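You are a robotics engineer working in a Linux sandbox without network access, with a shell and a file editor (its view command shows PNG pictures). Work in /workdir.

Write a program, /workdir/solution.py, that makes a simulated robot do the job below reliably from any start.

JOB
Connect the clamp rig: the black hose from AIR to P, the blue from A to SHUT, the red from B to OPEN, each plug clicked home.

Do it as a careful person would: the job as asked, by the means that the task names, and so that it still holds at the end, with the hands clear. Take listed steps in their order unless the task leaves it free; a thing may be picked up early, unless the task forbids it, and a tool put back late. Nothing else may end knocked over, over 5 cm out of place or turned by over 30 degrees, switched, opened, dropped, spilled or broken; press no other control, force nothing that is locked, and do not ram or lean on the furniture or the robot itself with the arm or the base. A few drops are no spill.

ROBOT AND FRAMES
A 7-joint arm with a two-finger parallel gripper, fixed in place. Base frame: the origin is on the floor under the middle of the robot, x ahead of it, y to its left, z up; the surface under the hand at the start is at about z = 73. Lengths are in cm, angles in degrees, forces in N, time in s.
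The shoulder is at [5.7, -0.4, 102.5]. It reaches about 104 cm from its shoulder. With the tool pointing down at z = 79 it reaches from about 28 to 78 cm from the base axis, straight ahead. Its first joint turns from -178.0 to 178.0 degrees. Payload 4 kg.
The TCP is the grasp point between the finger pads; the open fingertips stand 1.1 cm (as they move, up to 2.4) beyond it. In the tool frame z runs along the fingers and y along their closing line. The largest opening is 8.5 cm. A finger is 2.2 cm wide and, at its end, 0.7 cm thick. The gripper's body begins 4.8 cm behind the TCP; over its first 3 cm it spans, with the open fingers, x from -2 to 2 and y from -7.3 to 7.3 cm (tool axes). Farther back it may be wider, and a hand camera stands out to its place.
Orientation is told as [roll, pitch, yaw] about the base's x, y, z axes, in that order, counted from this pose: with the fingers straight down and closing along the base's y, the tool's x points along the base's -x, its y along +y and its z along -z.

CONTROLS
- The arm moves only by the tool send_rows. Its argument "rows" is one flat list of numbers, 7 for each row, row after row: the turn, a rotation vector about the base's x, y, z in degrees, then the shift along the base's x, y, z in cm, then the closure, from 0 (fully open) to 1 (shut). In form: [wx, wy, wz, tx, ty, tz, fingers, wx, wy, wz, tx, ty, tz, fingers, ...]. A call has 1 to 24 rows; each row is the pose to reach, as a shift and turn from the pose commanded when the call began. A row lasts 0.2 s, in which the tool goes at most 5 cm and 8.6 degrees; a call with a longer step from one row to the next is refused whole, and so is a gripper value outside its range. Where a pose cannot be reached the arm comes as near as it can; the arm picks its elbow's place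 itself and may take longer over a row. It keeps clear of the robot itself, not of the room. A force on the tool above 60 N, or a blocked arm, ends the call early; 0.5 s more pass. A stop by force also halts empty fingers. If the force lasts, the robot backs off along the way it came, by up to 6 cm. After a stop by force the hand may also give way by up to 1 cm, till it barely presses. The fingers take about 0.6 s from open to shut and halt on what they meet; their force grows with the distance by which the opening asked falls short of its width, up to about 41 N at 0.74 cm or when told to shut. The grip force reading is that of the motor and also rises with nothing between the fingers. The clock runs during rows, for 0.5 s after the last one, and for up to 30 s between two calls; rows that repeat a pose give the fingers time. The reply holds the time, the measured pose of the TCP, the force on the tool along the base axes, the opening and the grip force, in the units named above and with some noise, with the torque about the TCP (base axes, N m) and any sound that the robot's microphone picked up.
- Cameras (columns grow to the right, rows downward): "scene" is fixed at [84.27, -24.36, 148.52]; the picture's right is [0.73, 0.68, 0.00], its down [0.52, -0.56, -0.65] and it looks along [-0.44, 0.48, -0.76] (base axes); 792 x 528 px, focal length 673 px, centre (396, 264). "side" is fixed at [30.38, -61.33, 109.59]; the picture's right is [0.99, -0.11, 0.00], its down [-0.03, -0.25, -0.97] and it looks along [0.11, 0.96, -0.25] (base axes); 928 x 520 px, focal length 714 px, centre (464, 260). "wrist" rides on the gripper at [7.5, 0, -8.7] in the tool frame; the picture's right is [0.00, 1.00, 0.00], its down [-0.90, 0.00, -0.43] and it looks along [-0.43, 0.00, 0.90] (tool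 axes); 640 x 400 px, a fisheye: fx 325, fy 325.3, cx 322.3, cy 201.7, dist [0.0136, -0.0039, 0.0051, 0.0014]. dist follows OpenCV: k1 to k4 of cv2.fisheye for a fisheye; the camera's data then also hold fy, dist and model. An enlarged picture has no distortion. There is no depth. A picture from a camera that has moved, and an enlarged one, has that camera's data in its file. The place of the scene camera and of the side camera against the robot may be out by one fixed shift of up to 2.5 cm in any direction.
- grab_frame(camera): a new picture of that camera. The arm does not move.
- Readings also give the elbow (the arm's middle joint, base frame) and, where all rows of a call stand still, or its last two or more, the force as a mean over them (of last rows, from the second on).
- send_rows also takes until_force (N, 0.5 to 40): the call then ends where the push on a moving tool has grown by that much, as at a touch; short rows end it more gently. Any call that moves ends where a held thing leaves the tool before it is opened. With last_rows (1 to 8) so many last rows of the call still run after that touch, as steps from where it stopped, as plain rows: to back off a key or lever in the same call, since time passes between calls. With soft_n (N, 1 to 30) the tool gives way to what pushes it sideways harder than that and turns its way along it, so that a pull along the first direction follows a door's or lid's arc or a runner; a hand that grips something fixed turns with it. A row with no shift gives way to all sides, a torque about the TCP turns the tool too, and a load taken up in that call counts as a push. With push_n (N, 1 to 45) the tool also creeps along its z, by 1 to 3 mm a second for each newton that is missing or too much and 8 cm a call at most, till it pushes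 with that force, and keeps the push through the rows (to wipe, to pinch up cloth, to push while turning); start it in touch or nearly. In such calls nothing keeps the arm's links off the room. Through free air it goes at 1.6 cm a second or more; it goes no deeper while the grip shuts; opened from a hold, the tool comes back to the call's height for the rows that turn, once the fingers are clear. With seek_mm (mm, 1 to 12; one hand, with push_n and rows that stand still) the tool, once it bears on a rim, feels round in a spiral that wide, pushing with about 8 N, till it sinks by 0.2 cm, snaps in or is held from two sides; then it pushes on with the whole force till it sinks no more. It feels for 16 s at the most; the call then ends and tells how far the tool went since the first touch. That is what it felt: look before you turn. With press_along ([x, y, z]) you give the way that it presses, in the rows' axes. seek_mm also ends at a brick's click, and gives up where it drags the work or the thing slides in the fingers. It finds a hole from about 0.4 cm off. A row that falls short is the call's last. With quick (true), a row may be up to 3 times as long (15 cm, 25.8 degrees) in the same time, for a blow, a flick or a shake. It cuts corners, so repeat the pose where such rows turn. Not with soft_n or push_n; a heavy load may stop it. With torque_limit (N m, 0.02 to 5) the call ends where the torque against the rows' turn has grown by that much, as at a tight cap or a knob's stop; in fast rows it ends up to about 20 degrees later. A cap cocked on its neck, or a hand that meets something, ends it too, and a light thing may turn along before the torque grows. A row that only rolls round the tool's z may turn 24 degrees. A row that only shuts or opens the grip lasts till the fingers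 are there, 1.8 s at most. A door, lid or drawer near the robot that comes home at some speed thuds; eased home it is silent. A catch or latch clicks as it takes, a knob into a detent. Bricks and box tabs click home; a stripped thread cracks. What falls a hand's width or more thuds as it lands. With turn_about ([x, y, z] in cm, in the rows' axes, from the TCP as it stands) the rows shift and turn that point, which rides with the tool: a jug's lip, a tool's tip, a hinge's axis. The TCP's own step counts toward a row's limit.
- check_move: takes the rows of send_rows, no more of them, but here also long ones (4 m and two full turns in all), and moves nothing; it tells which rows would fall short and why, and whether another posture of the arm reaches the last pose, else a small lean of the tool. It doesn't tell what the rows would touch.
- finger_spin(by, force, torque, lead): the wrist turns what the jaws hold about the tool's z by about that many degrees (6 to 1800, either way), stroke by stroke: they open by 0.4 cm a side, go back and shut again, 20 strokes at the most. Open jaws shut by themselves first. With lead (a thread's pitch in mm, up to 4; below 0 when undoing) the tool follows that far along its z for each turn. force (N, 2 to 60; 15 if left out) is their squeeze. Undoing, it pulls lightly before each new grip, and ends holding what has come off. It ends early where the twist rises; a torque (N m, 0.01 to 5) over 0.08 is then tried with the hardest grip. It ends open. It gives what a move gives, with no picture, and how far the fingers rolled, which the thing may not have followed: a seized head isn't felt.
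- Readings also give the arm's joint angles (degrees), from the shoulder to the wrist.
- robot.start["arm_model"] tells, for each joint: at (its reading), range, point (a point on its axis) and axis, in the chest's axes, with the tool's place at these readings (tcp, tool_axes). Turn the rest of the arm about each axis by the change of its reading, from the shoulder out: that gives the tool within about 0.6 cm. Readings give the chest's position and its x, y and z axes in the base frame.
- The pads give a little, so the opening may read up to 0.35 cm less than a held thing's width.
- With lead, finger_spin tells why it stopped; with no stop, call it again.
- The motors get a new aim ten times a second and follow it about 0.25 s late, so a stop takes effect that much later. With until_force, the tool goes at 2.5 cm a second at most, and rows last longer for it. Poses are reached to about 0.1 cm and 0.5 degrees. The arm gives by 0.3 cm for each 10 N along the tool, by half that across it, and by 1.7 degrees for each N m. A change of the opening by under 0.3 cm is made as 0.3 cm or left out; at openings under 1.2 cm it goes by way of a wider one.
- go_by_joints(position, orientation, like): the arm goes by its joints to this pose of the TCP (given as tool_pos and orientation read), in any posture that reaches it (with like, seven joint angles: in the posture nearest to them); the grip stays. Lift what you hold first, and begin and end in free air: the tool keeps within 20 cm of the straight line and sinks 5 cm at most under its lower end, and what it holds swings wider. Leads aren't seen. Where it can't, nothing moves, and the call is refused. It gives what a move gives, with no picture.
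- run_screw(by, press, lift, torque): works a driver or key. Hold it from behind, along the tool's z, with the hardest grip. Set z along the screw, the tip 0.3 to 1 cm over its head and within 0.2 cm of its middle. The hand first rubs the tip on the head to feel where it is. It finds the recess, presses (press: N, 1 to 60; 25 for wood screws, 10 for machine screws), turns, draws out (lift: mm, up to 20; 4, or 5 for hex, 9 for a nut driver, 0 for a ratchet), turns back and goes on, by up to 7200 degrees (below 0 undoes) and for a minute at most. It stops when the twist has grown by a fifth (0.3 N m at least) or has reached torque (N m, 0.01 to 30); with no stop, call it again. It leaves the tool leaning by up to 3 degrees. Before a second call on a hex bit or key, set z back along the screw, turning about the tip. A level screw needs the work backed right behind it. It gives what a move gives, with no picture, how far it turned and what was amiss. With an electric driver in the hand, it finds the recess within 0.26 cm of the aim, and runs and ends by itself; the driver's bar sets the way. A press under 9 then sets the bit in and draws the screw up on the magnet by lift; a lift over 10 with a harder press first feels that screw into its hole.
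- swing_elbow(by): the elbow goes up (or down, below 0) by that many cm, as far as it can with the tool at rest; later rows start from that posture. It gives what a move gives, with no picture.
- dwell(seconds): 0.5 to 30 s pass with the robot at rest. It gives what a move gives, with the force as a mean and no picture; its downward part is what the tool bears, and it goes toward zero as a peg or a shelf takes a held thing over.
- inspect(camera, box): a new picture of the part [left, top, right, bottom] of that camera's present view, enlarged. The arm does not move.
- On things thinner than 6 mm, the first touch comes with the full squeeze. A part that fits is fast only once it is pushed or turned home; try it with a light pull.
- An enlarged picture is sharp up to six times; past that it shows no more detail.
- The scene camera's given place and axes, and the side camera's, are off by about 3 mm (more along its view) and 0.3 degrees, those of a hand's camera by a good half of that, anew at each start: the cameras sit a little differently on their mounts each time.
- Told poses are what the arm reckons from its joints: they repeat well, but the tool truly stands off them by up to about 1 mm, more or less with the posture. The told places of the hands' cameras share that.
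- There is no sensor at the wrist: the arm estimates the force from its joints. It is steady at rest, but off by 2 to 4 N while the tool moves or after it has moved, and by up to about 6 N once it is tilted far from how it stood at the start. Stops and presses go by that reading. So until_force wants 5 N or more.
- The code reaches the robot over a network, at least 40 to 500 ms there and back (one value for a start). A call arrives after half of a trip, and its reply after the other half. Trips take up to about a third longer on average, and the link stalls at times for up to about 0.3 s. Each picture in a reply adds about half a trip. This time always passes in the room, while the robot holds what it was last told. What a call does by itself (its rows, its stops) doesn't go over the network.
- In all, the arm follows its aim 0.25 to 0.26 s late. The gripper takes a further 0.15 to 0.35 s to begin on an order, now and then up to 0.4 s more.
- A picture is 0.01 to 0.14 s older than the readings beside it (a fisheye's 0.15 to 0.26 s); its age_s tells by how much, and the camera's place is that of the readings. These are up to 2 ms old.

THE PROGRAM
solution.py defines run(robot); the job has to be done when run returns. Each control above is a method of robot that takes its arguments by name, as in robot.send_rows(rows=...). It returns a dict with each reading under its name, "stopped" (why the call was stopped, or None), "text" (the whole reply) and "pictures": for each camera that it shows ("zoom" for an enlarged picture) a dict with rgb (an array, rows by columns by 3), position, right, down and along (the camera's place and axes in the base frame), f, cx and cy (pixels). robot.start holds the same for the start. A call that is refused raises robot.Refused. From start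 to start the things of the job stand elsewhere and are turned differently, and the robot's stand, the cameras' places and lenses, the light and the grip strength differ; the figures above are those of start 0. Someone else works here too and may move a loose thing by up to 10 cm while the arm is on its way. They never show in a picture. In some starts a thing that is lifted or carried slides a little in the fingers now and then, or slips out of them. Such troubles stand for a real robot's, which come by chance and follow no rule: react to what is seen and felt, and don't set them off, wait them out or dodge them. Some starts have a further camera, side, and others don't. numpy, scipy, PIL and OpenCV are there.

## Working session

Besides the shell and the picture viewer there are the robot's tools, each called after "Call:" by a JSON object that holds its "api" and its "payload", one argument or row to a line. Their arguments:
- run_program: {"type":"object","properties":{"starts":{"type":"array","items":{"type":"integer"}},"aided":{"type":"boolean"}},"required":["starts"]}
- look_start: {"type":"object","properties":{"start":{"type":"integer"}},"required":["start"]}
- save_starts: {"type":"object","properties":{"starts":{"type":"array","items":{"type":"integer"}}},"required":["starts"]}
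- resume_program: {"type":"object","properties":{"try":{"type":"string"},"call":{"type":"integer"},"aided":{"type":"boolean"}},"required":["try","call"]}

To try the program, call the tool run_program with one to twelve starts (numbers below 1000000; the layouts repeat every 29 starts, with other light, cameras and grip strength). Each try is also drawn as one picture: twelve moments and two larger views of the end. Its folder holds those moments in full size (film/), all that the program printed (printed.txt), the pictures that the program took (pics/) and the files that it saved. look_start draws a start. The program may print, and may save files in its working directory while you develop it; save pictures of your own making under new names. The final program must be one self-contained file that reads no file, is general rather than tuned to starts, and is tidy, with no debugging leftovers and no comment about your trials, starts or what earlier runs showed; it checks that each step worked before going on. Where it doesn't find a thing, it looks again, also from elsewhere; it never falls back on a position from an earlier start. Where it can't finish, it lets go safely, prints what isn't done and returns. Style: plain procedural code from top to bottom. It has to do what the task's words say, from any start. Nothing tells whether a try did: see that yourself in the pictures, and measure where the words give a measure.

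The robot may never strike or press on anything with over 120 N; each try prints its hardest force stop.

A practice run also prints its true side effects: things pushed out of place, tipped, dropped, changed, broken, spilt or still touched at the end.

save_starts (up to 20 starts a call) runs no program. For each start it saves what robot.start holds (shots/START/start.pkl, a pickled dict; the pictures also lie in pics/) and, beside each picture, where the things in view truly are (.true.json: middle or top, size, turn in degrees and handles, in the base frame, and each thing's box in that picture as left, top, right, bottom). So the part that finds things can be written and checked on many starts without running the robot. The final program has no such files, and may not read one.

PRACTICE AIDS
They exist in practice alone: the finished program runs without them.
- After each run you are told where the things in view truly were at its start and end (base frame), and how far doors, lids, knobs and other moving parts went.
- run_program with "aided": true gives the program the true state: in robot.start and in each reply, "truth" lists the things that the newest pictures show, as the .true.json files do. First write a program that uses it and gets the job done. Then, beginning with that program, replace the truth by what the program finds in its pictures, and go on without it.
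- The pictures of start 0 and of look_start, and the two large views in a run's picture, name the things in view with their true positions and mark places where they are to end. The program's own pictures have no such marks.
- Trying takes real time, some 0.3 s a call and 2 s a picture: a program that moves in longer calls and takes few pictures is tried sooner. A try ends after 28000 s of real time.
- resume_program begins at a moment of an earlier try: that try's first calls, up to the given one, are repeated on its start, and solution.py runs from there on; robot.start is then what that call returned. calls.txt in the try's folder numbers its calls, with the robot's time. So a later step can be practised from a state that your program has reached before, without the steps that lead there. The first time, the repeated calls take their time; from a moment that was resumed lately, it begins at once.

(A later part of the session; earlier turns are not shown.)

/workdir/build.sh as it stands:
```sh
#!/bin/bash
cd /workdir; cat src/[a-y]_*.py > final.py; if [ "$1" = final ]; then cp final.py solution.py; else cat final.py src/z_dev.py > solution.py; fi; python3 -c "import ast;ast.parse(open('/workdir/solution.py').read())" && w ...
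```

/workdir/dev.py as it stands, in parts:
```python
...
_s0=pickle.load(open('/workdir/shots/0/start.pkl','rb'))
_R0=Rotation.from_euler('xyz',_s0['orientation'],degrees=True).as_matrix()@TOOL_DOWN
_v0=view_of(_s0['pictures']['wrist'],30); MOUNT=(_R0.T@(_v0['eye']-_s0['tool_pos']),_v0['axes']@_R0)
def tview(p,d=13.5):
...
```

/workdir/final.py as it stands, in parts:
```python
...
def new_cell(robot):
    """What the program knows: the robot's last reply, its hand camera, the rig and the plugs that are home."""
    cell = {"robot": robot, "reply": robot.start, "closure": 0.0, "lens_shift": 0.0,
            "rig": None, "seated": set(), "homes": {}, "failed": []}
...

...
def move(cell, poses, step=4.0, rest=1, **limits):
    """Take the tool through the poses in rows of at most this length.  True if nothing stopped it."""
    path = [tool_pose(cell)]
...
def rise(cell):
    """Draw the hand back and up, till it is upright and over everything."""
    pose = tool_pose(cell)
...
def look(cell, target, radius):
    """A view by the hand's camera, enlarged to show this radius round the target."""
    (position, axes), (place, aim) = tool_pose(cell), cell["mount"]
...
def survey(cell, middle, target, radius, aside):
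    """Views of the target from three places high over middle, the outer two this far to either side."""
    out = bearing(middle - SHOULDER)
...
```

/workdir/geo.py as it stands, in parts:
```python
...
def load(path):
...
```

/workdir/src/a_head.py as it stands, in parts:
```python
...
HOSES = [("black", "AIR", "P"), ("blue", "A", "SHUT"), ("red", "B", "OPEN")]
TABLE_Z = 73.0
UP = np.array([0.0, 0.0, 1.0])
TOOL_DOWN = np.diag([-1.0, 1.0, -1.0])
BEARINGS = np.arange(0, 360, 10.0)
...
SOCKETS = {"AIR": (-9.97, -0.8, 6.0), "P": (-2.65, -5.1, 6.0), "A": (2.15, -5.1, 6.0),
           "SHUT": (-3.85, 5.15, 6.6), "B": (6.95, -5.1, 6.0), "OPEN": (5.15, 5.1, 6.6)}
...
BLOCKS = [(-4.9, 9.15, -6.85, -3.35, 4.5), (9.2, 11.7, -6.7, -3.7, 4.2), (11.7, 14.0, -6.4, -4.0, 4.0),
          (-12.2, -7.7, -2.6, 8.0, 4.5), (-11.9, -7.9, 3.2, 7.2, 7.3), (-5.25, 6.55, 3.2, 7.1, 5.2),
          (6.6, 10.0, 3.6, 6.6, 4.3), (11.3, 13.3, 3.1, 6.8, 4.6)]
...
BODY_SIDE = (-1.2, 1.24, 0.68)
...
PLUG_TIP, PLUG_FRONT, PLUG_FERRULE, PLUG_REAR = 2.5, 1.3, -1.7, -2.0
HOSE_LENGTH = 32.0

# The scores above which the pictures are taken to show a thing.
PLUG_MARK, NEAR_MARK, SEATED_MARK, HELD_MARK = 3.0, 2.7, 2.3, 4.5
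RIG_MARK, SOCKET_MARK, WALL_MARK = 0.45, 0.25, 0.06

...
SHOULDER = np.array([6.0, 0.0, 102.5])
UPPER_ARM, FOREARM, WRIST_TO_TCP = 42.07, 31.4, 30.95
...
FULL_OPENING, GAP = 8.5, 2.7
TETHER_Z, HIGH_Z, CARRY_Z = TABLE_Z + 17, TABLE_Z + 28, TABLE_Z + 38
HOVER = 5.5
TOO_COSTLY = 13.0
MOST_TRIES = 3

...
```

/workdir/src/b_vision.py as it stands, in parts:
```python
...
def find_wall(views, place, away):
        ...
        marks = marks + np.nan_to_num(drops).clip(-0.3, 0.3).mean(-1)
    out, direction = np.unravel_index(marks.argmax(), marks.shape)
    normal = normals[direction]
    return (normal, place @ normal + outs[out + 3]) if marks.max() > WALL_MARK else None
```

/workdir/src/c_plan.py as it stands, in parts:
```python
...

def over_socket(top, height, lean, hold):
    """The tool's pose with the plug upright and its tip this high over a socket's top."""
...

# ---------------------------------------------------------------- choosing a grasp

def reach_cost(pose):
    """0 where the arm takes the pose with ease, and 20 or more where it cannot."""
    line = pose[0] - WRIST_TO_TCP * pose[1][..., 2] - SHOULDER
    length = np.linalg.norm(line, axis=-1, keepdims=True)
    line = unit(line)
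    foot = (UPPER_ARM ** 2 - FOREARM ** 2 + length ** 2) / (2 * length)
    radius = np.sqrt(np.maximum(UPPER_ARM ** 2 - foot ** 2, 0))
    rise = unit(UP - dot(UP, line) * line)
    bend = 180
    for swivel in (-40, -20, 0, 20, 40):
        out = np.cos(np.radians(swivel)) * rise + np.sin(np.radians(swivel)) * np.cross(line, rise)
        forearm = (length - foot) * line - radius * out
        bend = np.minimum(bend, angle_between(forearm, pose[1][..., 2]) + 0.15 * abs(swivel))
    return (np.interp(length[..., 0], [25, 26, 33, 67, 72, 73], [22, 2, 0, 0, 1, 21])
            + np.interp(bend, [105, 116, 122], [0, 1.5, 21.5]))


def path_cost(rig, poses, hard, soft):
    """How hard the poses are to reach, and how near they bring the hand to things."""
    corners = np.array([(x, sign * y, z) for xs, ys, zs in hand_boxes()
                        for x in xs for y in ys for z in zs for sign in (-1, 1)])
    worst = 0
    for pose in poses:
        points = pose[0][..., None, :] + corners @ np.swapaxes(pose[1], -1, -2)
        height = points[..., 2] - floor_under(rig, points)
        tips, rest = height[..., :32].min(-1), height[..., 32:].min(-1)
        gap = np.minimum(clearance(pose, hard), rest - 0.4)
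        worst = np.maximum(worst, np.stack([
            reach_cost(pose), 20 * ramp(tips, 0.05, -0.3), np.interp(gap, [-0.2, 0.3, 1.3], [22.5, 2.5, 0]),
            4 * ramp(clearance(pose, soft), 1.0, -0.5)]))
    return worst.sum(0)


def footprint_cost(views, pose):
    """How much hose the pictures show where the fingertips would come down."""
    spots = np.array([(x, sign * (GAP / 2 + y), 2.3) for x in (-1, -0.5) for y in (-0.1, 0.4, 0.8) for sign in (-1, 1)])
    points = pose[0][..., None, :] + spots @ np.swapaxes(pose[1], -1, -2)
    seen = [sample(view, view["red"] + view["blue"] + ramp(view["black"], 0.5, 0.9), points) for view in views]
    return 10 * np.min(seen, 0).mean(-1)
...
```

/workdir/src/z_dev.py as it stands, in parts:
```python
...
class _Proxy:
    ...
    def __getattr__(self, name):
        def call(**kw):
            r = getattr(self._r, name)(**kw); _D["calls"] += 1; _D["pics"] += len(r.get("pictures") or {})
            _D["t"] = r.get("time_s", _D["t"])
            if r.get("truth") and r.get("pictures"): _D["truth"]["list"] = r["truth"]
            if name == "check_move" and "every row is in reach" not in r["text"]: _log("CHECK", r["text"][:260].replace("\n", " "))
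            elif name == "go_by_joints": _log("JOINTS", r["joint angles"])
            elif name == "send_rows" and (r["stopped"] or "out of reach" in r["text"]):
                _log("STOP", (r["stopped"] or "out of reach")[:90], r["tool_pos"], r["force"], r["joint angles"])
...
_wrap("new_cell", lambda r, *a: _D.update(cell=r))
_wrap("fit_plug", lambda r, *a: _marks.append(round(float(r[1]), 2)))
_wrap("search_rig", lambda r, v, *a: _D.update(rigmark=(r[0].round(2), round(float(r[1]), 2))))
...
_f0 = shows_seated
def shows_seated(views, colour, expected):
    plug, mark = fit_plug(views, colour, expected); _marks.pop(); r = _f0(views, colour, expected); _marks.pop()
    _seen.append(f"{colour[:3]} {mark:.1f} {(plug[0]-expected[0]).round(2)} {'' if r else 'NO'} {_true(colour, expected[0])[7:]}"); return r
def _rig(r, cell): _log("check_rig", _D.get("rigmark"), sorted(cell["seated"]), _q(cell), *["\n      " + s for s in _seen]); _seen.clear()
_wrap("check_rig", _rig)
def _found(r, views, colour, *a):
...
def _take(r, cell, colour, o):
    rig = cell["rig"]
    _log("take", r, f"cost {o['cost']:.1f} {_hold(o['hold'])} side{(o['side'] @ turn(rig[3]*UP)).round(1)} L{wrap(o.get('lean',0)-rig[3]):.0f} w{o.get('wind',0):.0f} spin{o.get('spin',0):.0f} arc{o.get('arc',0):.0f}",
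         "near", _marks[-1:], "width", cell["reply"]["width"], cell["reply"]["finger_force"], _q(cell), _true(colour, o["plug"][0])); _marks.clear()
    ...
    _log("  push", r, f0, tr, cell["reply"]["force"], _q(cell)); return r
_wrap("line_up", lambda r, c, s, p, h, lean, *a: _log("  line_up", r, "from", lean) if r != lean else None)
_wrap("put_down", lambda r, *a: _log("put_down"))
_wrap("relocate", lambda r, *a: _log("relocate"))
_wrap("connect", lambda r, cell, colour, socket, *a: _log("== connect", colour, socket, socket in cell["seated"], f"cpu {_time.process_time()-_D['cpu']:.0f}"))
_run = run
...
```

View /workdir/tmp/a.png

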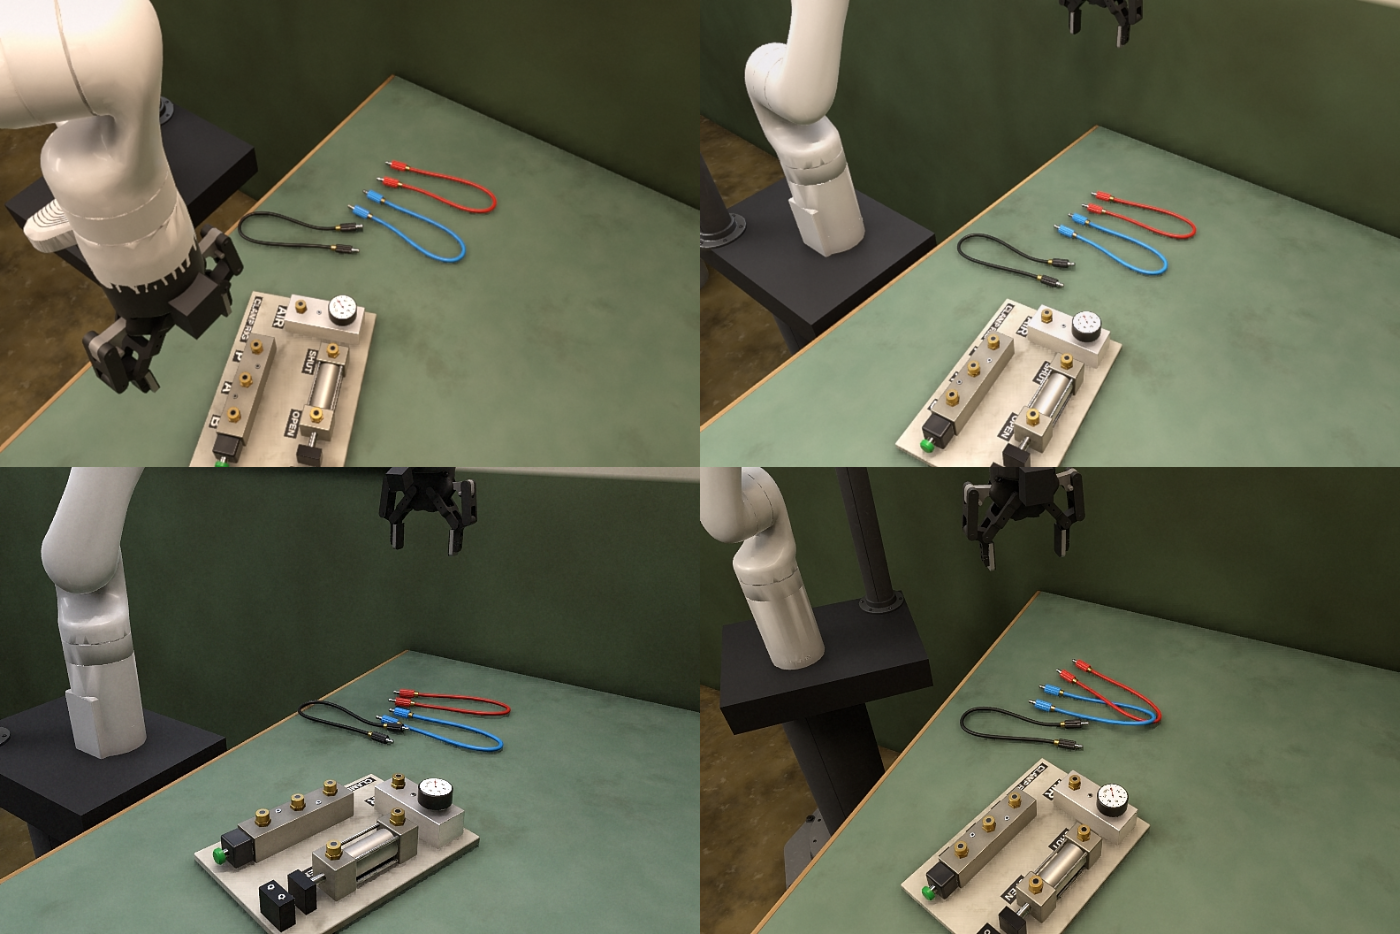

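```bash
cd /workdir; cp -r src src_013; python3 - <<'E'
import re
def sub(f, a, b, n=1):
    s=open(f).read(); assert s.count(a)>=1, (f,a); s=s.replace(a,b) if n==0 else s.replace(a,b,n); open(f,'w').write(s)
A,B,C='src/a_head.py','src/b_vision.py','src/c_plan.py'
sub(A,'WALL_MARK = 0.45, 0.25, 0.06','WALL_MARK = 0.45, 0.25, 0.15')
sub(A,'MOST_TRIES = 3','MOST_TRIES = 5')
sub(B,'''    out, direction = np.unravel_index(marks.argmax(), marks.shape)
    normal = normals[direction]
    return (normal, place @ normal + outs[out + 3]) if marks.max() > WALL_MARK else None
''','''    distances = normals @ place + outs[3:-3, None]
    marks[distances < normals @ SHOULDER + 20] = 0
    out, direction = np.unravel_index(marks.argmax(), marks.shape)
    return (normals[direction], distances[out, direction]) if marks.max() > WALL_MARK else None
''')
s=open(C).read()
i=s.index('# ---------------------------------------------------------------- choosing a grasp')
s=s[:i]+'''# ---------------------------------------------------------------- choosing a grasp

def reach_cost(pose, wall):
    """0 where the arm takes the pose with ease, and 20 or more where it cannot or would meet the wall."""
    wrist = pose[0] - WRIST_TO_TCP * pose[1][..., 2]
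    line, length = unit(wrist - SHOULDER), np.linalg.norm(wrist - SHOULDER, axis=-1, keepdims=True)
    foot = (UPPER_ARM ** 2 - FOREARM ** 2 + length ** 2) / (2 * length)
    radius = np.sqrt(np.maximum(UPPER_ARM ** 2 - foot ** 2, 0))
    upward = unit(UP - dot(UP, line) * line)
    bend, farthest = 180, np.maximum(pose[0] @ wall[0], wrist @ wall[0])
    for swivel in (-40, -20, 0, 20, 40):
        out = np.cos(np.radians(swivel)) * upward + np.sin(np.radians(swivel)) * np.cross(line, upward)
        elbow = SHOULDER + foot * line + radius * out
        bend = np.minimum(bend, angle_between(wrist - elbow, pose[1][..., 2]) + 0.15 * abs(swivel))
        farthest = np.maximum(farthest, elbow @ wall[0])
    return (np.interp(length[..., 0], [25, 26, 33, 67, 72, 73], [22, 2, 0, 0, 1, 21])
            + np.interp(bend, [105, 116, 122], [0, 1.5, 21.5])
            + np.interp(wall[1] - farthest, [9, 12, 17], [22, 3, 0]))


def path_cost(cell, poses, hard, soft):
    """How hard the poses are to reach, and how near they bring the hand to things."""
    corners = np.array([(x, sign * y, z) for xs, ys, zs in hand_boxes()
                        for x in xs for y in ys for z in zs for sign in (-1, 1)])
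    worst = 0
    for pose in poses:
        points = pose[0][..., None, :] + corners @ np.swapaxes(pose[1], -1, -2)
        height = points[..., 2] - floor_under(cell["rig"], points)
        tips, rest = height[..., :32].min(-1), height[..., 32:].min(-1)
        gap = np.minimum(clearance(pose, hard), rest - 0.4)
        worst = np.maximum(worst, np.stack([
            reach_cost(pose, cell["wall"]), 20 * ramp(tips, 0.05, -0.3),
            np.interp(gap, [-0.2, 0.3, 1.3], [22.5, 2.5, 0]), 4 * ramp(clearance(pose, soft), 1.0, -0.5)]))
    return worst.sum(0)


def footprint_cost(views, pose):
    """How much hose the pictures show where the fingertips would come down."""
    spots = np.array([(x, sign * (GAP / 2 + y), 2.3) for x in (-1, -0.5) for y in (-0.1, 0.4, 0.8) for sign in (-1, 1)])
    points = pose[0][..., None, :] + spots @ np.swapaxes(pose[1], -1, -2)
    seen = [sample(view, view["red"] + view["blue"] + ramp(view["black"], 0.5, 0.9), points) for view in views]
    return 10 * np.min(seen, 0).mean(-1)


def take_costs(cell, plug, others, holds, views):
    """The sides from which the hand may come at a plug, and the cost of each for each hold."""
    hard, soft = obstacles(cell["rig"], cell["seated"])
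    hard = np.vstack([hard] + [plug_balls(other) for other in others])
    standing = plug[1][2] < -0.5
    if standing:
        soft = np.vstack([soft] + [balls(arch(plug, other), 0.0) for other in others])
    sides = heading(BEARINGS)[:, :2] @ np.array(across(plug[1]))
    sides = sides[sides[:, 2] > -0.65]
    costs = []
    for hold in holds:
        pose = holding(plug, sides, hold)
        cost = path_cost(cell, along(way_in(pose, plug[1])), hard, soft)
        costs.append(cost if standing else cost + footprint_cost(views, pose) + 2 * (1 - sides[:, 2]))
    return sides, np.array(costs)


def push_cost(cell, socket, hold, leans, heights):
    """The cost of bringing a plug, held so, down into the socket with the hand leaning towards these bearings."""
    hard, soft = obstacles(cell["rig"], cell["seated"], socket)
    plug = seated_plug(cell["rig"], socket)
    soft = np.vstack([soft] + [balls(arch(plug, other), 0.0) for other in seated_ends(cell, socket)])
    pose = holding(plug, heading(leans), hold)
    above = [(pose[0] + height * UP, pose[1]) for height in heights]
    return path_cost(cell, along(way_in(pose, -UP))[1:] + above, hard, soft)


def standing_costs(cell, socket):
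    """A grid of places round a socket, and how hard it would be to take a plug that stood about there."""
    rig, steps = cell["rig"], np.arange(-10.5, 10.6, 1.5)
    spots = on_rig(rig, SOCKETS[socket]) + lattice(steps, steps, [0])[:, :, 0]
    spots[..., 2] = floor_under(rig, spots, BLOCKS) + PLUG_TIP
    hard, soft = obstacles(rig, cell["seated"] | {socket})
    plugs, sides = (spots[:, :, None], -UP), heading(BEARINGS[::2])
    costs = [path_cost(cell, [holding(plugs, sides, pad_hold(pitch, 0.8))], hard, soft) + extra
             for pitch, extra in ((36, 0.0), (22, 1.5))]
    costs = np.min(costs, (0, -1)).clip(0, 8) + 4 * (spots[..., 2] > rig[2] + 5)
    return spots, ndimage.gaussian_filter(costs, 0.7)


def landing_costs(cell, socket):
    """For each bearing of a hose's loop from the socket, how badly its free end would come to stand."""
    spots, costs = standing_costs(cell, socket)
    landings = on_rig(cell["rig"], SOCKETS[socket]) + LOOP_WIDTH * heading(BEARINGS + LOOP_CURL)
    return ndimage.map_coordinates(costs, ((landings - spots[0, 0]) / 1.5).T[:2], order=1)


def tether_arc(cell, socket, plug):
    """The way round its seated end, as a signed angle, by which a hose's free end best gets to its socket."""
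    rig = cell["rig"]
    pivot, end = on_rig(rig, SOCKETS[PARTNERS[socket]]), at_height(on_rig(rig, SOCKETS[socket]), TETHER_Z)
    start, soft = (at_height(plug[0], TETHER_Z), TOOL_DOWN), obstacles(rig, cell["seated"])[1]

    def cost(arc):
        gap = min(span(position, soft).min() for position, _ in orbit(pivot, start, end, arc, 0))
        return abs(arc) / 100 + 2 * ramp(gap, 5, 1)

    arc = (bearing(end - pivot) - bearing(plug[0] - pivot)) % 360
    return min(arc, arc - 360, key=cost)


def grasp_options(cell, socket, plugs, views):
    """Ways to take one of the free plugs and push it into the socket."""
    top, anchors = on_rig(cell["rig"], SOCKETS[socket]), seated_ends(cell, socket)
    chord = bearing(on_rig(cell["rig"], SOCKETS[PARTNERS[socket]]) - top)
    shapes = [(pitch, depth) for pitch in (21, 27, 33, 39, 45, 51, 57, 63) for depth in (0.5, 0.8)]
    holds, typical = [pad_hold(*shape) for shape in shapes], pad_hold(39, 0.5)
    heights = [3, 8] if anchors or not cell["seated"] else [8, 18, CARRY_Z - top[2] - 2]
    pushes = np.array([push_cost(cell, socket, hold, BEARINGS, heights) + abs(pitch - 40) / 20 + 2 * (0.8 - depth)
                       for hold, (pitch, depth) in zip(holds, shapes)])
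    landings = 0 * BEARINGS if anchors else landing_costs(cell, socket)
    options = []
    for plug in plugs:
        others = anchors + [other for other in plugs if other is not plug]
        sides, takes = take_costs(cell, plug, others, holds, views)
        costs = takes[:, :, None] + pushes[:, None]
        for other in others:
            apart = other[0] - plug[0]
            loops = BEARINGS + np.degrees(np.arctan2(np.cross(sides, plug[1]) @ apart, sides @ apart))[:, None]
            costs += (wrap(loops - chord) / 90) ** 2 + np.interp(loops, BEARINGS, landings, period=360)
        taking = holding(plug, sides, typical)
        winds = winding(taking)[:, None] + 0 * BEARINGS
        arc = tether_arc(cell, socket, plug) if anchors else 0
        spins = arc + wrap(twist(over_socket(top, 0, BEARINGS, typical)[1]) - twist(taking[1])[:, None] - arc)
        if anchors:
            winds = (winds - spins / 2) % 360 + spins / 2
            beyond = np.maximum(abs(winds - 180), abs(winds - spins - 180)) - 175
            costs += np.interp(beyond, [0, 35, 45], [0, 1.5, 20])
        for i, j in zip(*np.nonzero(costs.min(0) < TOO_COSTLY)):
            k = costs[:, i, j].argmin()
            options.append({"cost": costs[k, i, j], "plug": plug, "side": sides[i], "hold": holds[k],
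                            "lean": BEARINGS[j], "wind": winds[i, j], "spin": spins[i, j], "arc": arc})
    return options


def wary_cost(cell, option):
    """An option's cost, raised for what it shares with those that have failed."""
    cost = option["cost"]
    for failed in cell["failed"]:
        same_plug = np.linalg.norm(option["plug"][0] - failed["plug"][0]) < 2
        same_grasp = same_plug and angle_between(option["side"], failed["side"]) < 25
        same_lean = abs(wrap(option["lean"] - failed["lean"])) < 15
        cost += 1.5 * same_grasp + 1.5 * same_lean + 4 * (same_grasp and same_lean)
    return cost


def fetch_path(option):
    """The poses from high over a plug down to its grasp."""
    return way_in(holding(option["plug"], option["side"], option["hold"]), option["plug"][1])


def delivery_path(cell, socket, option):
    """The poses from an upright one over the place where a plug was taken to its hovering over the socket."""
    high, near, _ = fetch_path(option)
    hover = over_socket(on_rig(cell["rig"], SOCKETS[socket]), HOVER, option["lean"], option["hold"])
    for pivot, _ in seated_ends(cell, socket):
        lifted, end = (at_height(near[0], TETHER_Z), high[1]), at_height(hover[0], TETHER_Z)
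        arc = option["arc"] + wrap(bearing(end - pivot) - bearing(lifted[0] - pivot) - option["arc"])
        spin = option["spin"] + wrap(twist(hover[1]) - twist(high[1]) - option["spin"])
        return [lifted] + orbit(pivot, lifted, end, arc, spin) + [hover]
    stage = within_reach(at_height(high[0], CARRY_Z), 42, 50), upright_tool(twist(hover[1]))
    return [stage, (at_height(hover[0], CARRY_Z if cell["seated"] else HIGH_Z), hover[1]), hover]


def resting_place(cell, position):
    """A place on the table near this one, in easy reach and clear of the rig and the wall."""
    steps = np.arange(-30, 31.0)
    spots = at_height(position, TABLE_Z) + lattice(steps, steps, [0]).reshape(-1, 3)
    lacks = [abs(span(spots, SHOULDER) - 51) - 4, 22 - span(spots, cell["rig"]),
             spots @ cell["wall"][0] + 22 - cell["wall"][1]]
    return spots[np.argmin(span(spots, position) + 4 * np.maximum(lacks, 0).sum(0))]

'''
s=s.replace('''def over_socket(''','''def seated_ends(cell, socket):
    """The other end of the hose that belongs in this socket, in a list that is empty until that end is home."""
    return [seated_plug(cell["rig"], PARTNERS[socket])] if PARTNERS[socket] in cell["seated"] else []


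def over_socket(''')
open(C,'w').write(s)
sub(A,'''TABLE_Z = 73.0''','''COLOURS = {socket: colour for colour, *ends in HOSES for socket in ends}
PARTNERS = {socket: other for _, *ends in HOSES for socket, other in zip(ends, ends[::-1])}
TABLE_Z = 73.0''')
sub(A,'HOSE_LENGTH = 32.0','HOSE_LENGTH, LOOP_WIDTH, LOOP_CURL = 32.0, 6.9, 16.0')
E
cat > src/d_motion.py <<'E'

# ---------------------------------------------------------------- moving and looking

def new_cell(robot):
    """What the program knows: the robot's last reply, its hand camera, the rig and the plugs that are home."""
    cell = {"robot": robot, "reply": robot.start, "closure": 0.0, "lens_shift": 0.0,
            "rig": None, "wall": (UP, np.inf), "seated": set(), "failed": []}
    position, axes = tool_pose(cell)
    cell["lens"] = view_of(robot.start["pictures"]["wrist"], 30)
    cell["mount"] = (cell["lens"]["eye"] - position) @ axes, cell["lens"]["axes"] @ axes
    return cell


def tool_pose(cell):
    axes = Rotation.from_euler("xyz", cell["reply"]["orientation"], degrees=True).as_matrix()
    return np.array(cell["reply"]["tool_pos"], float), axes @ TOOL_DOWN


def rows_from(start, poses, closure):
    rows, last = [], np.zeros(3)
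    for position, axes in poses:
        short = turn_between(start[1], axes)
        last = min(short, short - 360 * unit(short), key=lambda vector: np.linalg.norm(vector - last))
        rows += [*last, *(position - start[0]), closure]
    return [float(value) for value in rows]


def move(cell, poses, step=4.0, rest=1, **limits):
    """Take the tool through the poses in rows of at most this length.  True if nothing stopped it."""
    path = [tool_pose(cell)]
    for pose in poses:
        last = path[-1]
        count = 1 + int(max(np.linalg.norm(pose[0] - last[0]) / step,
                            np.linalg.norm(turn_between(last[1], pose[1])) / min(8.0, 3 * step)))
        path += [blend(last, pose, (k + 1) / count) for k in range(count)]
    path += path[-1:] * rest
    for k in range(0, len(path) - 1, 22):
        rows = rows_from(path[k], path[k + 1:k + 23], cell["closure"])
        cell["reply"] = cell["robot"].send_rows(rows=rows, **limits)
        if cell["reply"]["stopped"] or "out of reach" in cell["reply"]["text"]:
            return False
    return True


def shift(cell, vector, **options):
    position, axes = tool_pose(cell)
    return move(cell, [(position + vector, axes)], **options)


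def set_opening(cell, opening):
    cell["closure"] = 1 - opening / FULL_OPENING
    move(cell, [], rest=3)


def has_plug(cell):
    return cell["closure"] == 1 and abs(cell["reply"]["width"] - 2 * BODY_SIDE[2]) < 0.2


def in_reach(cell, poses):
    return "every row is in reach" in cell["robot"].check_move(rows=rows_from(tool_pose(cell), poses, 0.0))["text"]


def by_joints(cell, pose, wind):
    """Go by the joints to an upright pose, with the elbow up and the last joint wound as told.  True if it did."""
    angles = Rotation.from_matrix(pose[1] @ TOOL_DOWN).as_euler("xyz", degrees=True)
    like = np.array([bearing(pose[0] - SHOULDER), 20, 0, 80, 0, 80, np.clip(180 - wind, -175, 175)])
    try:
        cell["reply"] = cell["robot"].go_by_joints(position=pose[0].tolist(), orientation=angles.tolist(),
                                                   like=like.tolist())
    except cell["robot"].Refused:
        return False
    return not cell["reply"]["stopped"]


def rise(cell):
    """Draw the hand back and up, till it is upright and over everything."""
    pose = tool_pose(cell)
    if pose[0][2] < HIGH_Z - 1 or pose[1][2, 2] > -0.99:
        high, near, _ = way_in(pose, -UP)
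        if pose[0][2] < TETHER_Z and not move(cell, [near], step=2.0, rest=0):
            shift(cell, 5 * UP, step=2.0)
        if not move(cell, [high]):
            by_joints(cell, high, winding(high))


def travel(cell, pose, wind):
    """Go over everything to a high and upright pose.  True if the tool got there."""
    rise(cell)
    if by_joints(cell, pose, wind):
        return True
    start = tool_pose(cell)
    arc = wrap(bearing(pose[0] - SHOULDER) - bearing(start[0] - SHOULDER))
    return move(cell, orbit(SHOULDER, start, pose[0], arc, arc)) and by_joints(cell, pose, wind)


def look(cell, target, radius):
    """A view by the hand's camera, enlarged to show this radius round the target."""
    (position, axes), (place, aim) = tool_pose(cell), cell["mount"]
    lens = dict(cell["lens"], eye=position + axes @ place, axes=aim @ axes.T)
    distance, size = np.linalg.norm(target - lens["eye"]), np.array(lens["rgb"].shape[1::-1])
    half = max(int(lens["focal"][0] * np.arctan(radius / distance)), 54)
    if 2 * half < size[1]:
        middle = project(lens, target).clip(half, size - half).astype(int)
        box = [*(middle - half).tolist(), *(middle + half).tolist()]
        view = view_of(cell["robot"].inspect(camera="wrist", box=box)["pictures"]["zoom"], distance)
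    else:
        view = view_of(cell["robot"].grab_frame(camera="wrist")["pictures"]["wrist"], distance)
    axes = view["axes"].T @ aim
    view["tool"] = view["eye"] - axes @ place, axes
    view["eye"] = view["eye"] + cell["lens_shift"] * axes[:, 2]
    return view


def survey(cell, middle, target, radius, aside):
    """Views of the target from three places high over middle, the outer two this far to either side."""
    out, (normal, distance) = bearing(middle - SHOULDER), cell["wall"]
    places = [within_reach(at_height(middle + ahead * heading(out) + left * heading(out + 90), HIGH_Z), 30, 62)
              for ahead, left in ((0, -aside), (0.55 * aside, 0), (0, aside))]
    if span(places[2], tool_pose(cell)[0]) < span(places[0], tool_pose(cell)[0]):
        places.reverse()
    views = []
    for place in places:
        pose = place - max(place @ normal + 16 - distance, 0) * normal, upright_tool(out - 180)
        if views:
            move(cell, [pose], rest=2)
        else:
            travel(cell, pose, winding(pose))
            set_opening(cell, FULL_OPENING)
        views.append(look(cell, target, radius))
    return views

E
cat > src/e_job.py <<'E'

# ---------------------------------------------------------------- finding things

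def rig_guesses(cell):
    """Places where the rig may be: where it was, then where the cameras show it with the arm here and there."""
    if cell["rig"] is not None:
        yield cell["rig"]
    for direction in (0, -45, 45, -90, 90):
        under = at_height(tool_pose(cell)[0], TABLE_Z)
        for camera in ("scene", "wrist"):
            picture = cell["robot"].grab_frame(camera=camera)["pictures"][camera]
            view = view_of(picture, 0.85 * np.linalg.norm(picture["position"] - under))
            rig, mark = search_rig([view], SHOULDER, 75)
            if mark > RIG_MARK and 25 < span(rig, SHOULDER) < 80:
                yield rig
        travel(cell, (at_height(SHOULDER + 32 * heading(direction), HIGH_Z), upright_tool(direction - 180)), 180)


def check_rig(cell):
    """Find the rig and see that the seated plugs are still there.  False if there is no rig."""
    for guess in rig_guesses(cell):
        middle = at_height(guess[:3], TABLE_Z + 5)
        views = survey(cell, middle, middle, 13, 16)
        rig, mark = search_rig(views, middle, 12)
        if mark < RIG_MARK:
            continue
        if cell["rig"] is None or span(rig, cell["rig"]) > 0.6 or abs(wrap(rig[3] - cell["rig"][3])) > 3:
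            rig = fit_rig(views, np.array([rig[0], rig[1], TABLE_Z, rig[3]]))
            cell["lens_shift"] += rig[2] - TABLE_Z
            for view in views:
                view["eye"] -= (rig[2] - TABLE_Z) * UP
            cell["rig"] = np.array([rig[0], rig[1], TABLE_Z, rig[3]])
        cell["seated"] = {socket for socket in cell["seated"] if shows_seated(cell, views, socket)}
        return True
    return False


def shows_seated(cell, views, socket):
    expected = seated_plug(cell["rig"], socket)
    plug, mark = fit_plug(views, COLOURS[socket], expected)
    return mark > SEATED_MARK and np.linalg.norm(plug[0] - expected[0]) < 1.0


def plug_guesses(cell, colour, known):
    """Places where a free plug may be: by its hose's seated end, then where wide pictures show the like."""
    yield from (at_height(centre, TABLE_Z + 3) for centre, _ in known)
    middle, tried = cell["rig"][:3], []
    views = survey(cell, middle, middle, 90, 14)
    for plug in guess_plugs(views, colour, middle, 64, 7):
        place = plug[0]
        if 20 < span(place, SHOULDER) < 80 and is_apart(plug, known) and all(span(place, old) > 8 for old in tried):
            if span(place, middle) > 18:
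                cell["wall"] = find_wall(views, place, bearing(place - middle)) or cell["wall"]
            tried.append(place)
            yield place
        if len(tried) == 3:
            return


def find_free_plugs(cell, socket):
    """The free plugs of the hose that belongs in this socket, and the views that show them."""
    middle, colour, known = cell["rig"][:3], COLOURS[socket], seated_ends(cell, socket)
    for place in plug_guesses(cell, colour, known):
        if span(place, middle) < 18:
            views = survey(cell, place, place, 11, 22)
        else:
            views = survey(cell, place + 10 * heading(bearing(middle - place)), place, 11, 14)
        if plugs := find_plugs(views, colour, place, 12, known):
            return plugs, views
    return [], []


# ---------------------------------------------------------------- handling a plug

def take(cell, colour, option):
    """From high over a plug, go down, close on it and lift it a little.  True if the fingers have it."""
    plug, (_, near, _) = option["plug"], fetch_path(option)
    set_opening(cell, GAP)
    if not move(cell, [near], step=3.0, rest=2):
        return False
    view = look(cell, plug[0], 4)
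    (centre, axis), mark = fit_plug([view], colour, plug)
    sight = unit(centre - view["eye"])
    centre = centre + dot(plug[0] - centre, sight) * sight
    if mark < NEAR_MARK or np.linalg.norm(centre - plug[0]) > 1.2 or angle_between(axis, plug[1]) > 25:
        return False
    pose = holding((centre, plug[1]), option["side"], option["hold"])
    if not move(cell, [blend(tool_pose(cell), pose, 0.8)], step=0.5, rest=0, until_force=12):
        return False
    if not move(cell, [pose], step=0.2, until_force=8):
        if np.linalg.norm(tool_pose(cell)[0] - pose[0]) > 0.5:
            return False
        shift(cell, 0.15 * UP)
    set_opening(cell, 0)
    return has_plug(cell) and move(cell, [(pose[0] + 1.5 * UP, pose[1]), near], step=1.5, rest=0)


def let_go(cell):
    set_opening(cell, GAP)
    rise(cell)


def put_down(cell, socket, option):
    """Set the plug down, if the fingers hold it, where it is easy to take again; then let go."""
    position, axes = tool_pose(cell)
    if has_plug(cell):
        if anchors := seated_ends(cell, socket):
            spots, costs = standing_costs(cell, PARTNERS[socket])
            costs += abs(span(spots, anchors[0][0]) - 8) / 2 + span(spots, position) / 10
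            spot, upright = spots.reshape(-1, 3)[costs.argmin()], upright_tool(twist(axes))
            lifted = at_height(position, TETHER_Z)
            move(cell, [(lifted, axes), (lifted, upright), (at_height(spot, TETHER_Z), upright)], step=2.0)
        else:
            spot = resting_place(cell, option["plug"][0]) + PLUG_TIP * UP
            if span(spot, position) > 16 or position[2] > TABLE_Z + 12:
                pose = at_height(spot, CARRY_Z), fetch_path(option)[0][1]
                move(cell, [(at_height(position, CARRY_Z), axes)], step=3.0)
                travel(cell, pose, winding(pose))
            else:
                move(cell, [(at_height(spot, position[2]), axes)], step=1.5)
        shift(cell, (spot[2] + 4 - tool_pose(cell)[0][2]) * UP, step=2.0)
        shift(cell, -3.7 * UP, step=0.4, until_force=6)
    let_go(cell)


def relocate(cell, socket, plugs, views):
    """Take a plug in whatever way the hand can, and set it down in a better place."""
    holds = [pad_hold(pitch, depth) for pitch in (10, 20, 35, 50, 65, 80) for depth in (0.5, 0.8)]
    options = []
    for plug in plugs:
        others = seated_ends(cell, socket) + [other for other in plugs if other is not plug]
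        sides, costs = take_costs(cell, plug, others, holds, views)
        options += [{"cost": cost, "plug": plug, "side": sides[i], "hold": holds[k], "lean": np.nan}
                    for (k, i), cost in np.ndenumerate(costs) if cost < 20]
    if options:
        option = min(options, key=lambda option: wary_cost(cell, option))
        high = fetch_path(option)[0]
        if not (travel(cell, high, winding(high)) and take(cell, COLOURS[socket], option)):
            cell["failed"].append(option)
        put_down(cell, socket, option)


def look_at_hold(cell, colour, hold, below):
    """How the plug now sits in the fingers (None if it does not), from a view that reaches so far under its tip."""
    position, axes = tool_pose(cell)
    view = look(cell, position + axes @ (hold[0] + (0.3 + below / 2) * hold[1]), 3.0 + below / 2)
    hold, mark = fit_held(view, colour, hold)
    return hold if mark > HELD_MARK and has_plug(cell) else None, view


def line_up(cell, socket, hold, lean, top):
    """Bring the plug upright over the socket's top.  Gives the lean that this took, or None."""
    changes = np.arange(-30, 31, 5.0)
    costs = push_cost(cell, socket, hold, lean + changes, [3]) + abs(changes) / 5
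    lean += changes[costs.argmin()]
    if costs.min() < TOO_COSTLY and move(cell, [over_socket(top, HOVER, lean, hold)], step=1.2, rest=3):
        return lean
    return None


def push_home(cell, mouth):
    """Push the plug in from where its tip is at the socket's mouth.  True if it clicks."""
    resting = cell["reply"]["force"][2]
    move(cell, [(mouth[0] - 0.8 * UP, mouth[1])], step=0.25, rest=0, until_force=10)
    for _ in range(12):
        push, depth = cell["reply"]["force"][2] - resting, mouth[0][2] - tool_pose(cell)[0][2]
        if "snap" in cell["reply"]["text"]:
            shift(cell, max(push - 3, 0) / 25 * UP)
            return True
        if push > (35 if depth > 0.3 else 12) or not has_plug(cell):
            break
        shift(cell, -0.3 * UP, rest=0)
    return False


def seat(cell, socket, hold, lean):
    """From over the socket, line the plug up by eye and push it home.  True if it clicks."""
    top, colour = on_rig(cell["rig"], SOCKETS[socket]), COLOURS[socket]
    for _ in range(4):
        hold, _ = look_at_hold(cell, colour, hold, 0)
        if hold is None or (lean := line_up(cell, socket, hold, lean, top)) is None:
            return False
        views = [look(cell, top, 2.5)]
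        for _ in range(3):
            aim = over_socket(top, 1.1, lean, hold)
            move(cell, [aim], step=1.0, rest=3)
            hold, view = look_at_hold(cell, colour, hold, 1.8)
            top, mark = fit_socket(views + [view], top)
            if hold is None or mark < SOCKET_MARK:
                return False
            better = over_socket(top, 1.1, lean, hold)
            if np.linalg.norm(better[0] - aim[0]) < 0.6 and np.linalg.norm(turn_between(aim[1], better[1])) < 4:
                break
        move(cell, [over_socket(top, 0.6, lean, hold)], step=0.5, rest=2)
        if push_home(cell, over_socket(top, 0, lean, hold)):
            return True
        shift(cell, 5 * UP, step=0.6, rest=2)
    return False


def get_ready(cell, socket, option):
    """Go high over the plug.  True if the arm can reach all that the option asks for."""
    (high, near, grasp), delivery = fetch_path(option), delivery_path(cell, socket, option)
    delivery.append((delivery[-1][0] - (HOVER + 1.5) * UP, delivery[-1][1]))
    if seated_ends(cell, socket):
        return travel(cell, high, option["wind"]) and in_reach(cell, [near, grasp, near] + delivery)
    return (travel(cell, delivery[0], winding(delivery[0])) and in_reach(cell, delivery[1:])
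            and travel(cell, high, option["wind"]) and in_reach(cell, [near, grasp]))


def deliver(cell, socket, option):
    """Carry the plug that was just taken till it hovers over the socket.  True if it got there."""
    lifted, *way, hover = delivery_path(cell, socket, option)
    if seated_ends(cell, socket):
        way.insert(0, lifted)
    elif not (move(cell, fetch_path(option)[:1], step=3.0) and by_joints(cell, lifted, winding(lifted))):
        return False
    return has_plug(cell) and move(cell, way, step=3.5) and move(cell, [hover], step=2.0, rest=3)


def connect(cell, socket):
    """One try at getting a free plug of the right hose home in the socket."""
    plugs, views = find_free_plugs(cell, socket)
    options = grasp_options(cell, socket, plugs, views)
    while options:
        option = min(options, key=lambda option: wary_cost(cell, option))
        if wary_cost(cell, option) > TOO_COSTLY:
            break
        cell["failed"].append(option)
        if get_ready(cell, socket, option):
            if (take(cell, COLOURS[socket], option) and deliver(cell, socket, option)
                    and seat(cell, socket, option["hold"], option["lean"])):
                cell["seated"].add(socket)
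                cell["failed"].clear()
                let_go(cell)
            else:
                put_down(cell, socket, option)
            return
    cell["failed"] = [option for option in cell["failed"] if np.isnan(option["lean"])]
    relocate(cell, socket, plugs, views)


# ---------------------------------------------------------------- the job

def run(robot):
    cell = new_cell(robot)
    tries = dict.fromkeys(COLOURS, 0)
    try:
        while check_rig(cell):
            left = [socket for socket in COLOURS if socket not in cell["seated"]]
            if not left or tries[left[0]] == MOST_TRIES:
                break
            tries[left[0]] += 1
            connect(cell, left[0])
    except robot.Refused as refusal:
        print(f"The robot refused a call: {refusal}")
        let_go(cell)
    shift(cell, 8 * UP)
    missing = [f"{colour} plug in {socket}" for socket, colour in COLOURS.items() if socket not in cell["seated"]]
    print("Not done: " + ", ".join(missing) if missing else "All six plugs are clicked home.")
E
python3 - <<'E'
f='/workdir/src/z_dev.py'; s=open(f).read()
def sub(a,b):
    global s
    assert a in s, a; s=s.replace(a,b)
sub('''def shows_seated(views, colour, expected):
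    plug, mark = fit_plug(views, colour, expected); _marks.pop(); r = _f0(views, colour, expected); _marks.pop()
    _seen.append(f"{colour[:3]} {mark:.1f} {(plug[0]-expected[0]).round(2)} {'' if r else 'NO'} {_true(colour, expected[0])[7:]}"); return r''',
'''def shows_seated(cell, views, socket):
    colour, expected = COLOURS[socket], seated_plug(cell["rig"], socket)
    r = _f0(cell, views, socket); _marks.pop(); plug, mark = _D["fit"]
    _seen.append(f"{socket} {mark:.1f} z{(plug[0]-expected[0])[2]:.2f} xy{span(plug[0], expected[0]):.2f}{'' if r else ' NO'};"); return r''')
sub('''_q(cell), *["\\n      " + s for s in _seen])''','''*sorted(_seen))''')
sub('''sorted(cell["seated"]), ''','')
sub('''_wrap("fit_plug", lambda r, *a: _marks.append(round(float(r[1]), 2)))''','''_wrap("fit_plug", lambda r, *a: (_marks.append(round(float(r[1]), 2)), _D.update(fit=r)))
_wrap("find_wall", lambda r, *a: _log("wall", r and (round(float(bearing(r[0]))), round(float(r[1]), 1))))''')
sub('''lambda r, c, s, p, h, lean, *a:''','''lambda r, c, s, h, lean, *a:''')
sub('''lambda r, cell, colour, socket, *a: _log("== connect", colour, socket,''','''lambda r, cell, socket, *a: _log("== connect", socket,''')
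sub('''            r = getattr(self._r, name)(**kw); _D["calls"] += 1;''','''            try: r = getattr(self._r, name)(**kw)
            except self.Refused as e: _log("REFUSED", name, str(e)[:200], kw if name == "go_by_joints" else ""); raise
            _D["calls"] += 1;''')
sub('''elif name == "go_by_joints": _log("JOINTS", r["joint angles"])''','''elif name == "go_by_joints":
                if r["stopped"] or abs(np.array(r["joint angles"]) - kw["like"])[[0, 2, 4, 6]].max() > 20: _log("JOINTS", r["stopped"], r["joint angles"], np.rint(kw["like"]))''')
sub("L{wrap(o.get('lean',0)-rig[3]):.0f}","L{wrap(o['lean']-rig[3]):.0f}")
open(f,'w').write(s)
E
./build.sh
cat > t10.py <<'E'
from dev import *
import dev
L=pickle.load(open('tmp/layouts.pkl','rb'))
dev.footprint_cost=lambda v,p:0
def show(o,rig,plugs):
    h=o['hold']; return f"{o['cost']:.1f} p{[i for i,q in enumerate(plugs) if q is o['plug']][0]} a{np.degrees(np.arctan2(h[1][0],h[1][2])):.0f} L{wrap(o['lean']-rig[3]):.0f}"
t=time.time(); best=lambda o:min(o,key=lambda o:o['cost'])
for s in range(29):
    rig,pl=L[s]; rig[2]=73; seated=set(); out=[]
    st=pickle.load(open(f'shots/{s}/start.pkl','rb')); vs=[view_of(st['pictures'][c],40) for c in ('wrist','scene')]; place=pl['black'][0][0]
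    cell={'rig':rig,'seated':seated,'wall':find_wall(vs,place,bearing(place-rig[:3])) or (UP,np.inf)}
    for col,a,b in HOSES:
        ps=pl[col]; o=grasp_options(cell,a,ps,[])
        if not o: out.append('none'); seated|={a,b}; continue
        o=best(o); txt=show(o,rig,ps); seated.add(a)
        other=[q for q in ps if q is not o['plug']][0]; ap=other[0]-o['plug'][0]
        bend=np.degrees(np.arctan2(np.cross(o['side'],o['plug'][1])@ap,o['side']@ap))
        U=heading(o['lean']+bend+16); spot=on_rig(rig,SOCKETS[a])+6.9*U; spot[2]=floor_under(rig,spot,BLOCKS)+2.45
        q=[(spot,unit(-UP-0.15*U))]; o2=grasp_options(cell,b,q,[]); seated.add(b); l=(spot-rig[:3])@turn(rig[3]*UP)
        if not o2: out.append(txt+' > none'); continue
        o2=best(o2)
        out.append(txt+f' ({l[0]:.0f},{l[1]:.0f}) > '+show(o2,rig,q)+f" s{o2['spin']:.0f}/{o2['arc']:.0f}")
    print(s,f"{bearing(cell['wall'][0]):.0f}/{cell['wall'][1]:.0f}",' | '.join(out))
print(time.time()-t)
E
python3 t10.py
```

```text
1233 solution.py
0 90/60 5.2 p1 a45 L176 (-9,-8) > 0.5 p0 a39 L-134 s43/50 | 7.0 p0 a51 L-24 (1,-12) > 3.6 p0 a33 L156 s157/219 | 8.4 p0 a63 L-24 (6,-12) > 4.7 p0 a33 L46 s47/198
1 134/36 3.0 p0 a39 L-2 (-8,-8) > 0.4 p0 a33 L-92 s53/46 | 6.0 p0 a63 L-62 (-3,-10) > 5.1 p0 a33 L-172 s237/257 | 6.1 p0 a63 L-62 (2,-10) > 4.4 p0 a39 L178 s227/236
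2 -1/70 6.0 p1 a39 L175 (-9,-8) > 0.6 p0 a39 L-135 s43/51 | 7.3 p0 a45 L-15 (2,-12) > 3.2 p0 a33 L155 s157/210 | 9.1 p0 a63 L-25 (6,-12) > 4.2 p0 a33 L115 s117/199
3 88/61 8.5 p1 a63 L171 (-9,-8) > 0.7 p0 a33 L51 s47/55 | 4.9 p0 a45 L-39 (-1,-11) > 0.9 p0 a39 L151 s197/234 | 5.9 p1 a39 L-69 (13,-1) > 2.8 p0 a33 L91 s-3/65
4 89/77 4.2 p1 a39 L170 (-10,-8) > 1.0 p0 a33 L50 s37/56 | 7.3 p0 a51 L-0 (4,-12) > 0.7 p0 a39 L150 s168/195 | 7.3 p1 a45 L-50 (11,0) > 1.7 p0 a39 L-0 s53/46
5 129/43 5.3 p1 a57 L-175 (-8,-7) > 0.5 p0 a33 L-95 s43/41 | 6.1 p0 a63 L-65 (-3,-10) > 6.2 p0 a39 L-175 s227/260 | 6.1 p0 a63 L-55 (3,-10) > 4.4 p0 a39 L-175 s227/229
6 130/41 4.4 p0 a39 L1 (-8,-7) > 0.4 p0 a33 L-89 s53/43 | 6.1 p0 a63 L-29 (1,-12) > 4.7 p0 a39 L-149 s227/222 | 6.3 p0 a57 L-49 (3,-11) > 4.2 p0 a39 L-179 s217/223
7 90/59 5.2 p1 a63 L177 (-9,-8) > 1.0 p0 a33 L47 s27/49 | 7.8 p0 a45 L-23 (1,-12) > 3.0 p0 a39 L157 s157/219 | 7.8 p0 a51 L-3 (8,-12) > 1.9 p0 a33 L107 s107/178
8 90/60 8.3 p1 a63 L168 (-10,-8) > 0.7 p0 a33 L48 s37/58 | 5.7 p0 a45 L-22 (1,-12) > 1.0 p0 a39 L148 s167/217 | 5.9 p0 a39 L-32 (5,-12) > 1.1 p0 a39 L108 s137/206
9 92/52 8.3 p1 a57 L172 (-9,-8) > 0.8 p0 a33 L42 s37/54 | 6.0 p0 a45 L-28 (1,-12) > 1.1 p0 a39 L152 s177/223 | 5.8 p1 a39 L-58 (12,-0) > 2.4 p0 a39 L2 s22/54
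10 90/50 8.1 p1 a57 L-163 (-6,-7) > 1.0 p0 a39 L-133 s23/29 | 6.1 p0 a57 L-33 (0,-12) > 4.9 p0 a39 L-153 s217/228 | 6.9 p0 a57 L-33 (5,-12) > 4.5 p0 a39 L177 s187/207
11 89/65 4.3 p1 a27 L179 (-8,-8) > 0.5 p0 a39 L-131 s43/46 | 6.9 p0 a45 L-11 (3,-12) > 4.0 p0 a39 L159 s157/206 | 8.1 p0 a51 L-21 (6,-12) > 4.2 p0 a33 L119 s117/195
12 90/59 5.2 p1 a63 L175 (-9,-8) > 0.8 p0 a33 L45 s27/51 | 6.9 p0 a51 L-35 (-0,-12) > 1.9 p0 a39 L155 s167/230 | 7.3 p1 a39 L-45 (11,1) > 2.8 p0 a39 L5 s53/41
13 89/65 4.2 p0 a39 L-2 (-8,-8) > 1.9 p0 a33 L48 s27/46 | 6.7 p0 a63 L-32 (0,-12) > 0.9 p0 a39 L148 s198/227 | 10.3 p1 a63 L-62 (12,-1) > 4.4 p0 a39 L-2 s72/59
14 89/65 6.1 p0 a51 L-30 (-12,-8) > 0.8 p0 a39 L0 s7/73 | 5.7 p0 a45 L-30 (0,-12) > 0.9 p0 a39 L150 s177/226 | 6.3 p1 a39 L-60 (12,-0) > 2.1 p0 a39 L0 s12/56
15 90/55 none | 5.6 p0 a45 L-44 (-1,-11) > 0.7 p0 a39 L156 s217/239 | 6.3 p0 a63 L-54 (3,-11) > 1.1 p0 a39 L116 s187/228
16 91/54 6.4 p1 a51 L-178 (-8,-7) > 1.8 p0 a51 L-148 s23/43 | 7.2 p0 a45 L-28 (1,-12) > 1.6 p0 a39 L152 s157/222 | 7.1 p0 a57 L-28 (6,-12) > 2.1 p0 a33 L112 s127/202
17 86/64 7.5 p0 a63 L-47 (-13,-7) > 1.2 p0 a51 L83 s97/88 | 3.3 p0 a39 L-47 (-1,-11) > 1.3 p0 a39 L153 s187/241 | 5.7 p0 a39 L-47 (3,-11) > 1.2 p0 a39 L113 s167/222
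18 90/69 4.9 p1 a45 L175 (-9,-8) > 0.8 p0 a33 L45 s27/51 | 6.7 p0 a63 L-25 (1,-12) > 0.9 p0 a39 L155 s177/220 | 7.5 p1 a63 L-55 (11,0) > 2.4 p0 a39 L5 s33/51
19 132/43 6.1 p1 a63 L-179 (-8,-7) > 1.3 p0 a33 L-129 s43/45 | 5.4 p0 a51 L-49 (-2,-11) > 1.6 p0 a33 L151 s197/244 | 5.1 p0 a39 L-49 (3,-11) > 4.2 p0 a39 L-179 s217/223
20 92/57 6.2 p1 a63 L175 (-9,-8) > 0.8 p0 a33 L45 s27/51 | 6.4 p0 a51 L-35 (-0,-12) > 1.0 p0 a39 L155 s177/230 | 6.4 p1 a45 L-55 (11,0) > 2.4 p0 a39 L5 s33/51
21 135/40 5.2 p1 a63 L179 (-8,-8) > 0.5 p0 a39 L-121 s53/47 | 6.2 p0 a63 L-31 (0,-12) > 4.2 p0 a33 L169 s218/226 | 6.6 p0 a63 L-61 (2,-10) > 4.2 p0 a39 L179 s227/236
22 90/65 3.7 p0 a39 L-9 (-9,-8) > 0.6 p0 a39 L-129 s43/51 | 4.0 p0 a51 L-9 (3,-12) > 4.8 p0 a33 L151 s127/205 | 8.8 p0 a63 L-19 (6,-12) > 4.9 p0 a33 L111 s107/194
23 91/55 7.8 p1 a63 L173 (-9,-8) > 0.1 p0 a39 L3 s59/53 | 5.2 p0 a57 L-47 (-1,-11) > 1.0 p0 a39 L153 s217/239 | 5.1 p0 a39 L-57 (2,-10) > 2.7 p0 a33 L123 s197/232
24 110/40 9.5 p0 a63 L-42 (-13,-7) > 1.0 p0 a39 L-2 s17/87 | 7.3 p0 a63 L-32 (0,-12) > 1.0 p0 a39 L148 s177/227 | 8.1 p0 a45 L-42 (4,-11) > 3.6 p0 a33 L118 s147/216
25 90/55 5.5 p1 a57 L172 (-9,-8) > 0.7 p0 a33 L42 s37/54 | 5.7 p0 a57 L-48 (-2,-11) > 1.1 p0 a39 L152 s197/243 | 6.0 p0 a57 L-48 (3,-11) > 4.2 p0 a39 L-178 s217/222
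26 91/59 7.2 p1 a63 L179 (-8,-8) > 1.7 p0 a33 L49 s37/47 | 6.4 p0 a45 L-21 (1,-12) > 1.4 p0 a39 L149 s157/216 | 7.0 p0 a45 L-21 (6,-12) > 1.5 p0 a33 L109 s117/196
27 91/53 4.3 p1 a51 L177 (-9,-8) > 0.4 p0 a39 L-133 s43/49 | 6.1 p0 a57 L-43 (-1,-11) > 2.4 p0 a33 L157 s177/238 | 6.9 p0 a63 L-43 (4,-11) > 4.3 p0 a39 L177 s197/216
28 -1/65 none | 5.8 p0 a45 L-40 (-1,-11) > 1.0 p0 a39 L150 s177/235 | 6.2 p1 a45 L-60 (12,-0) > 2.1 p0 a39 L0 s13/56
76.25452709197998
```

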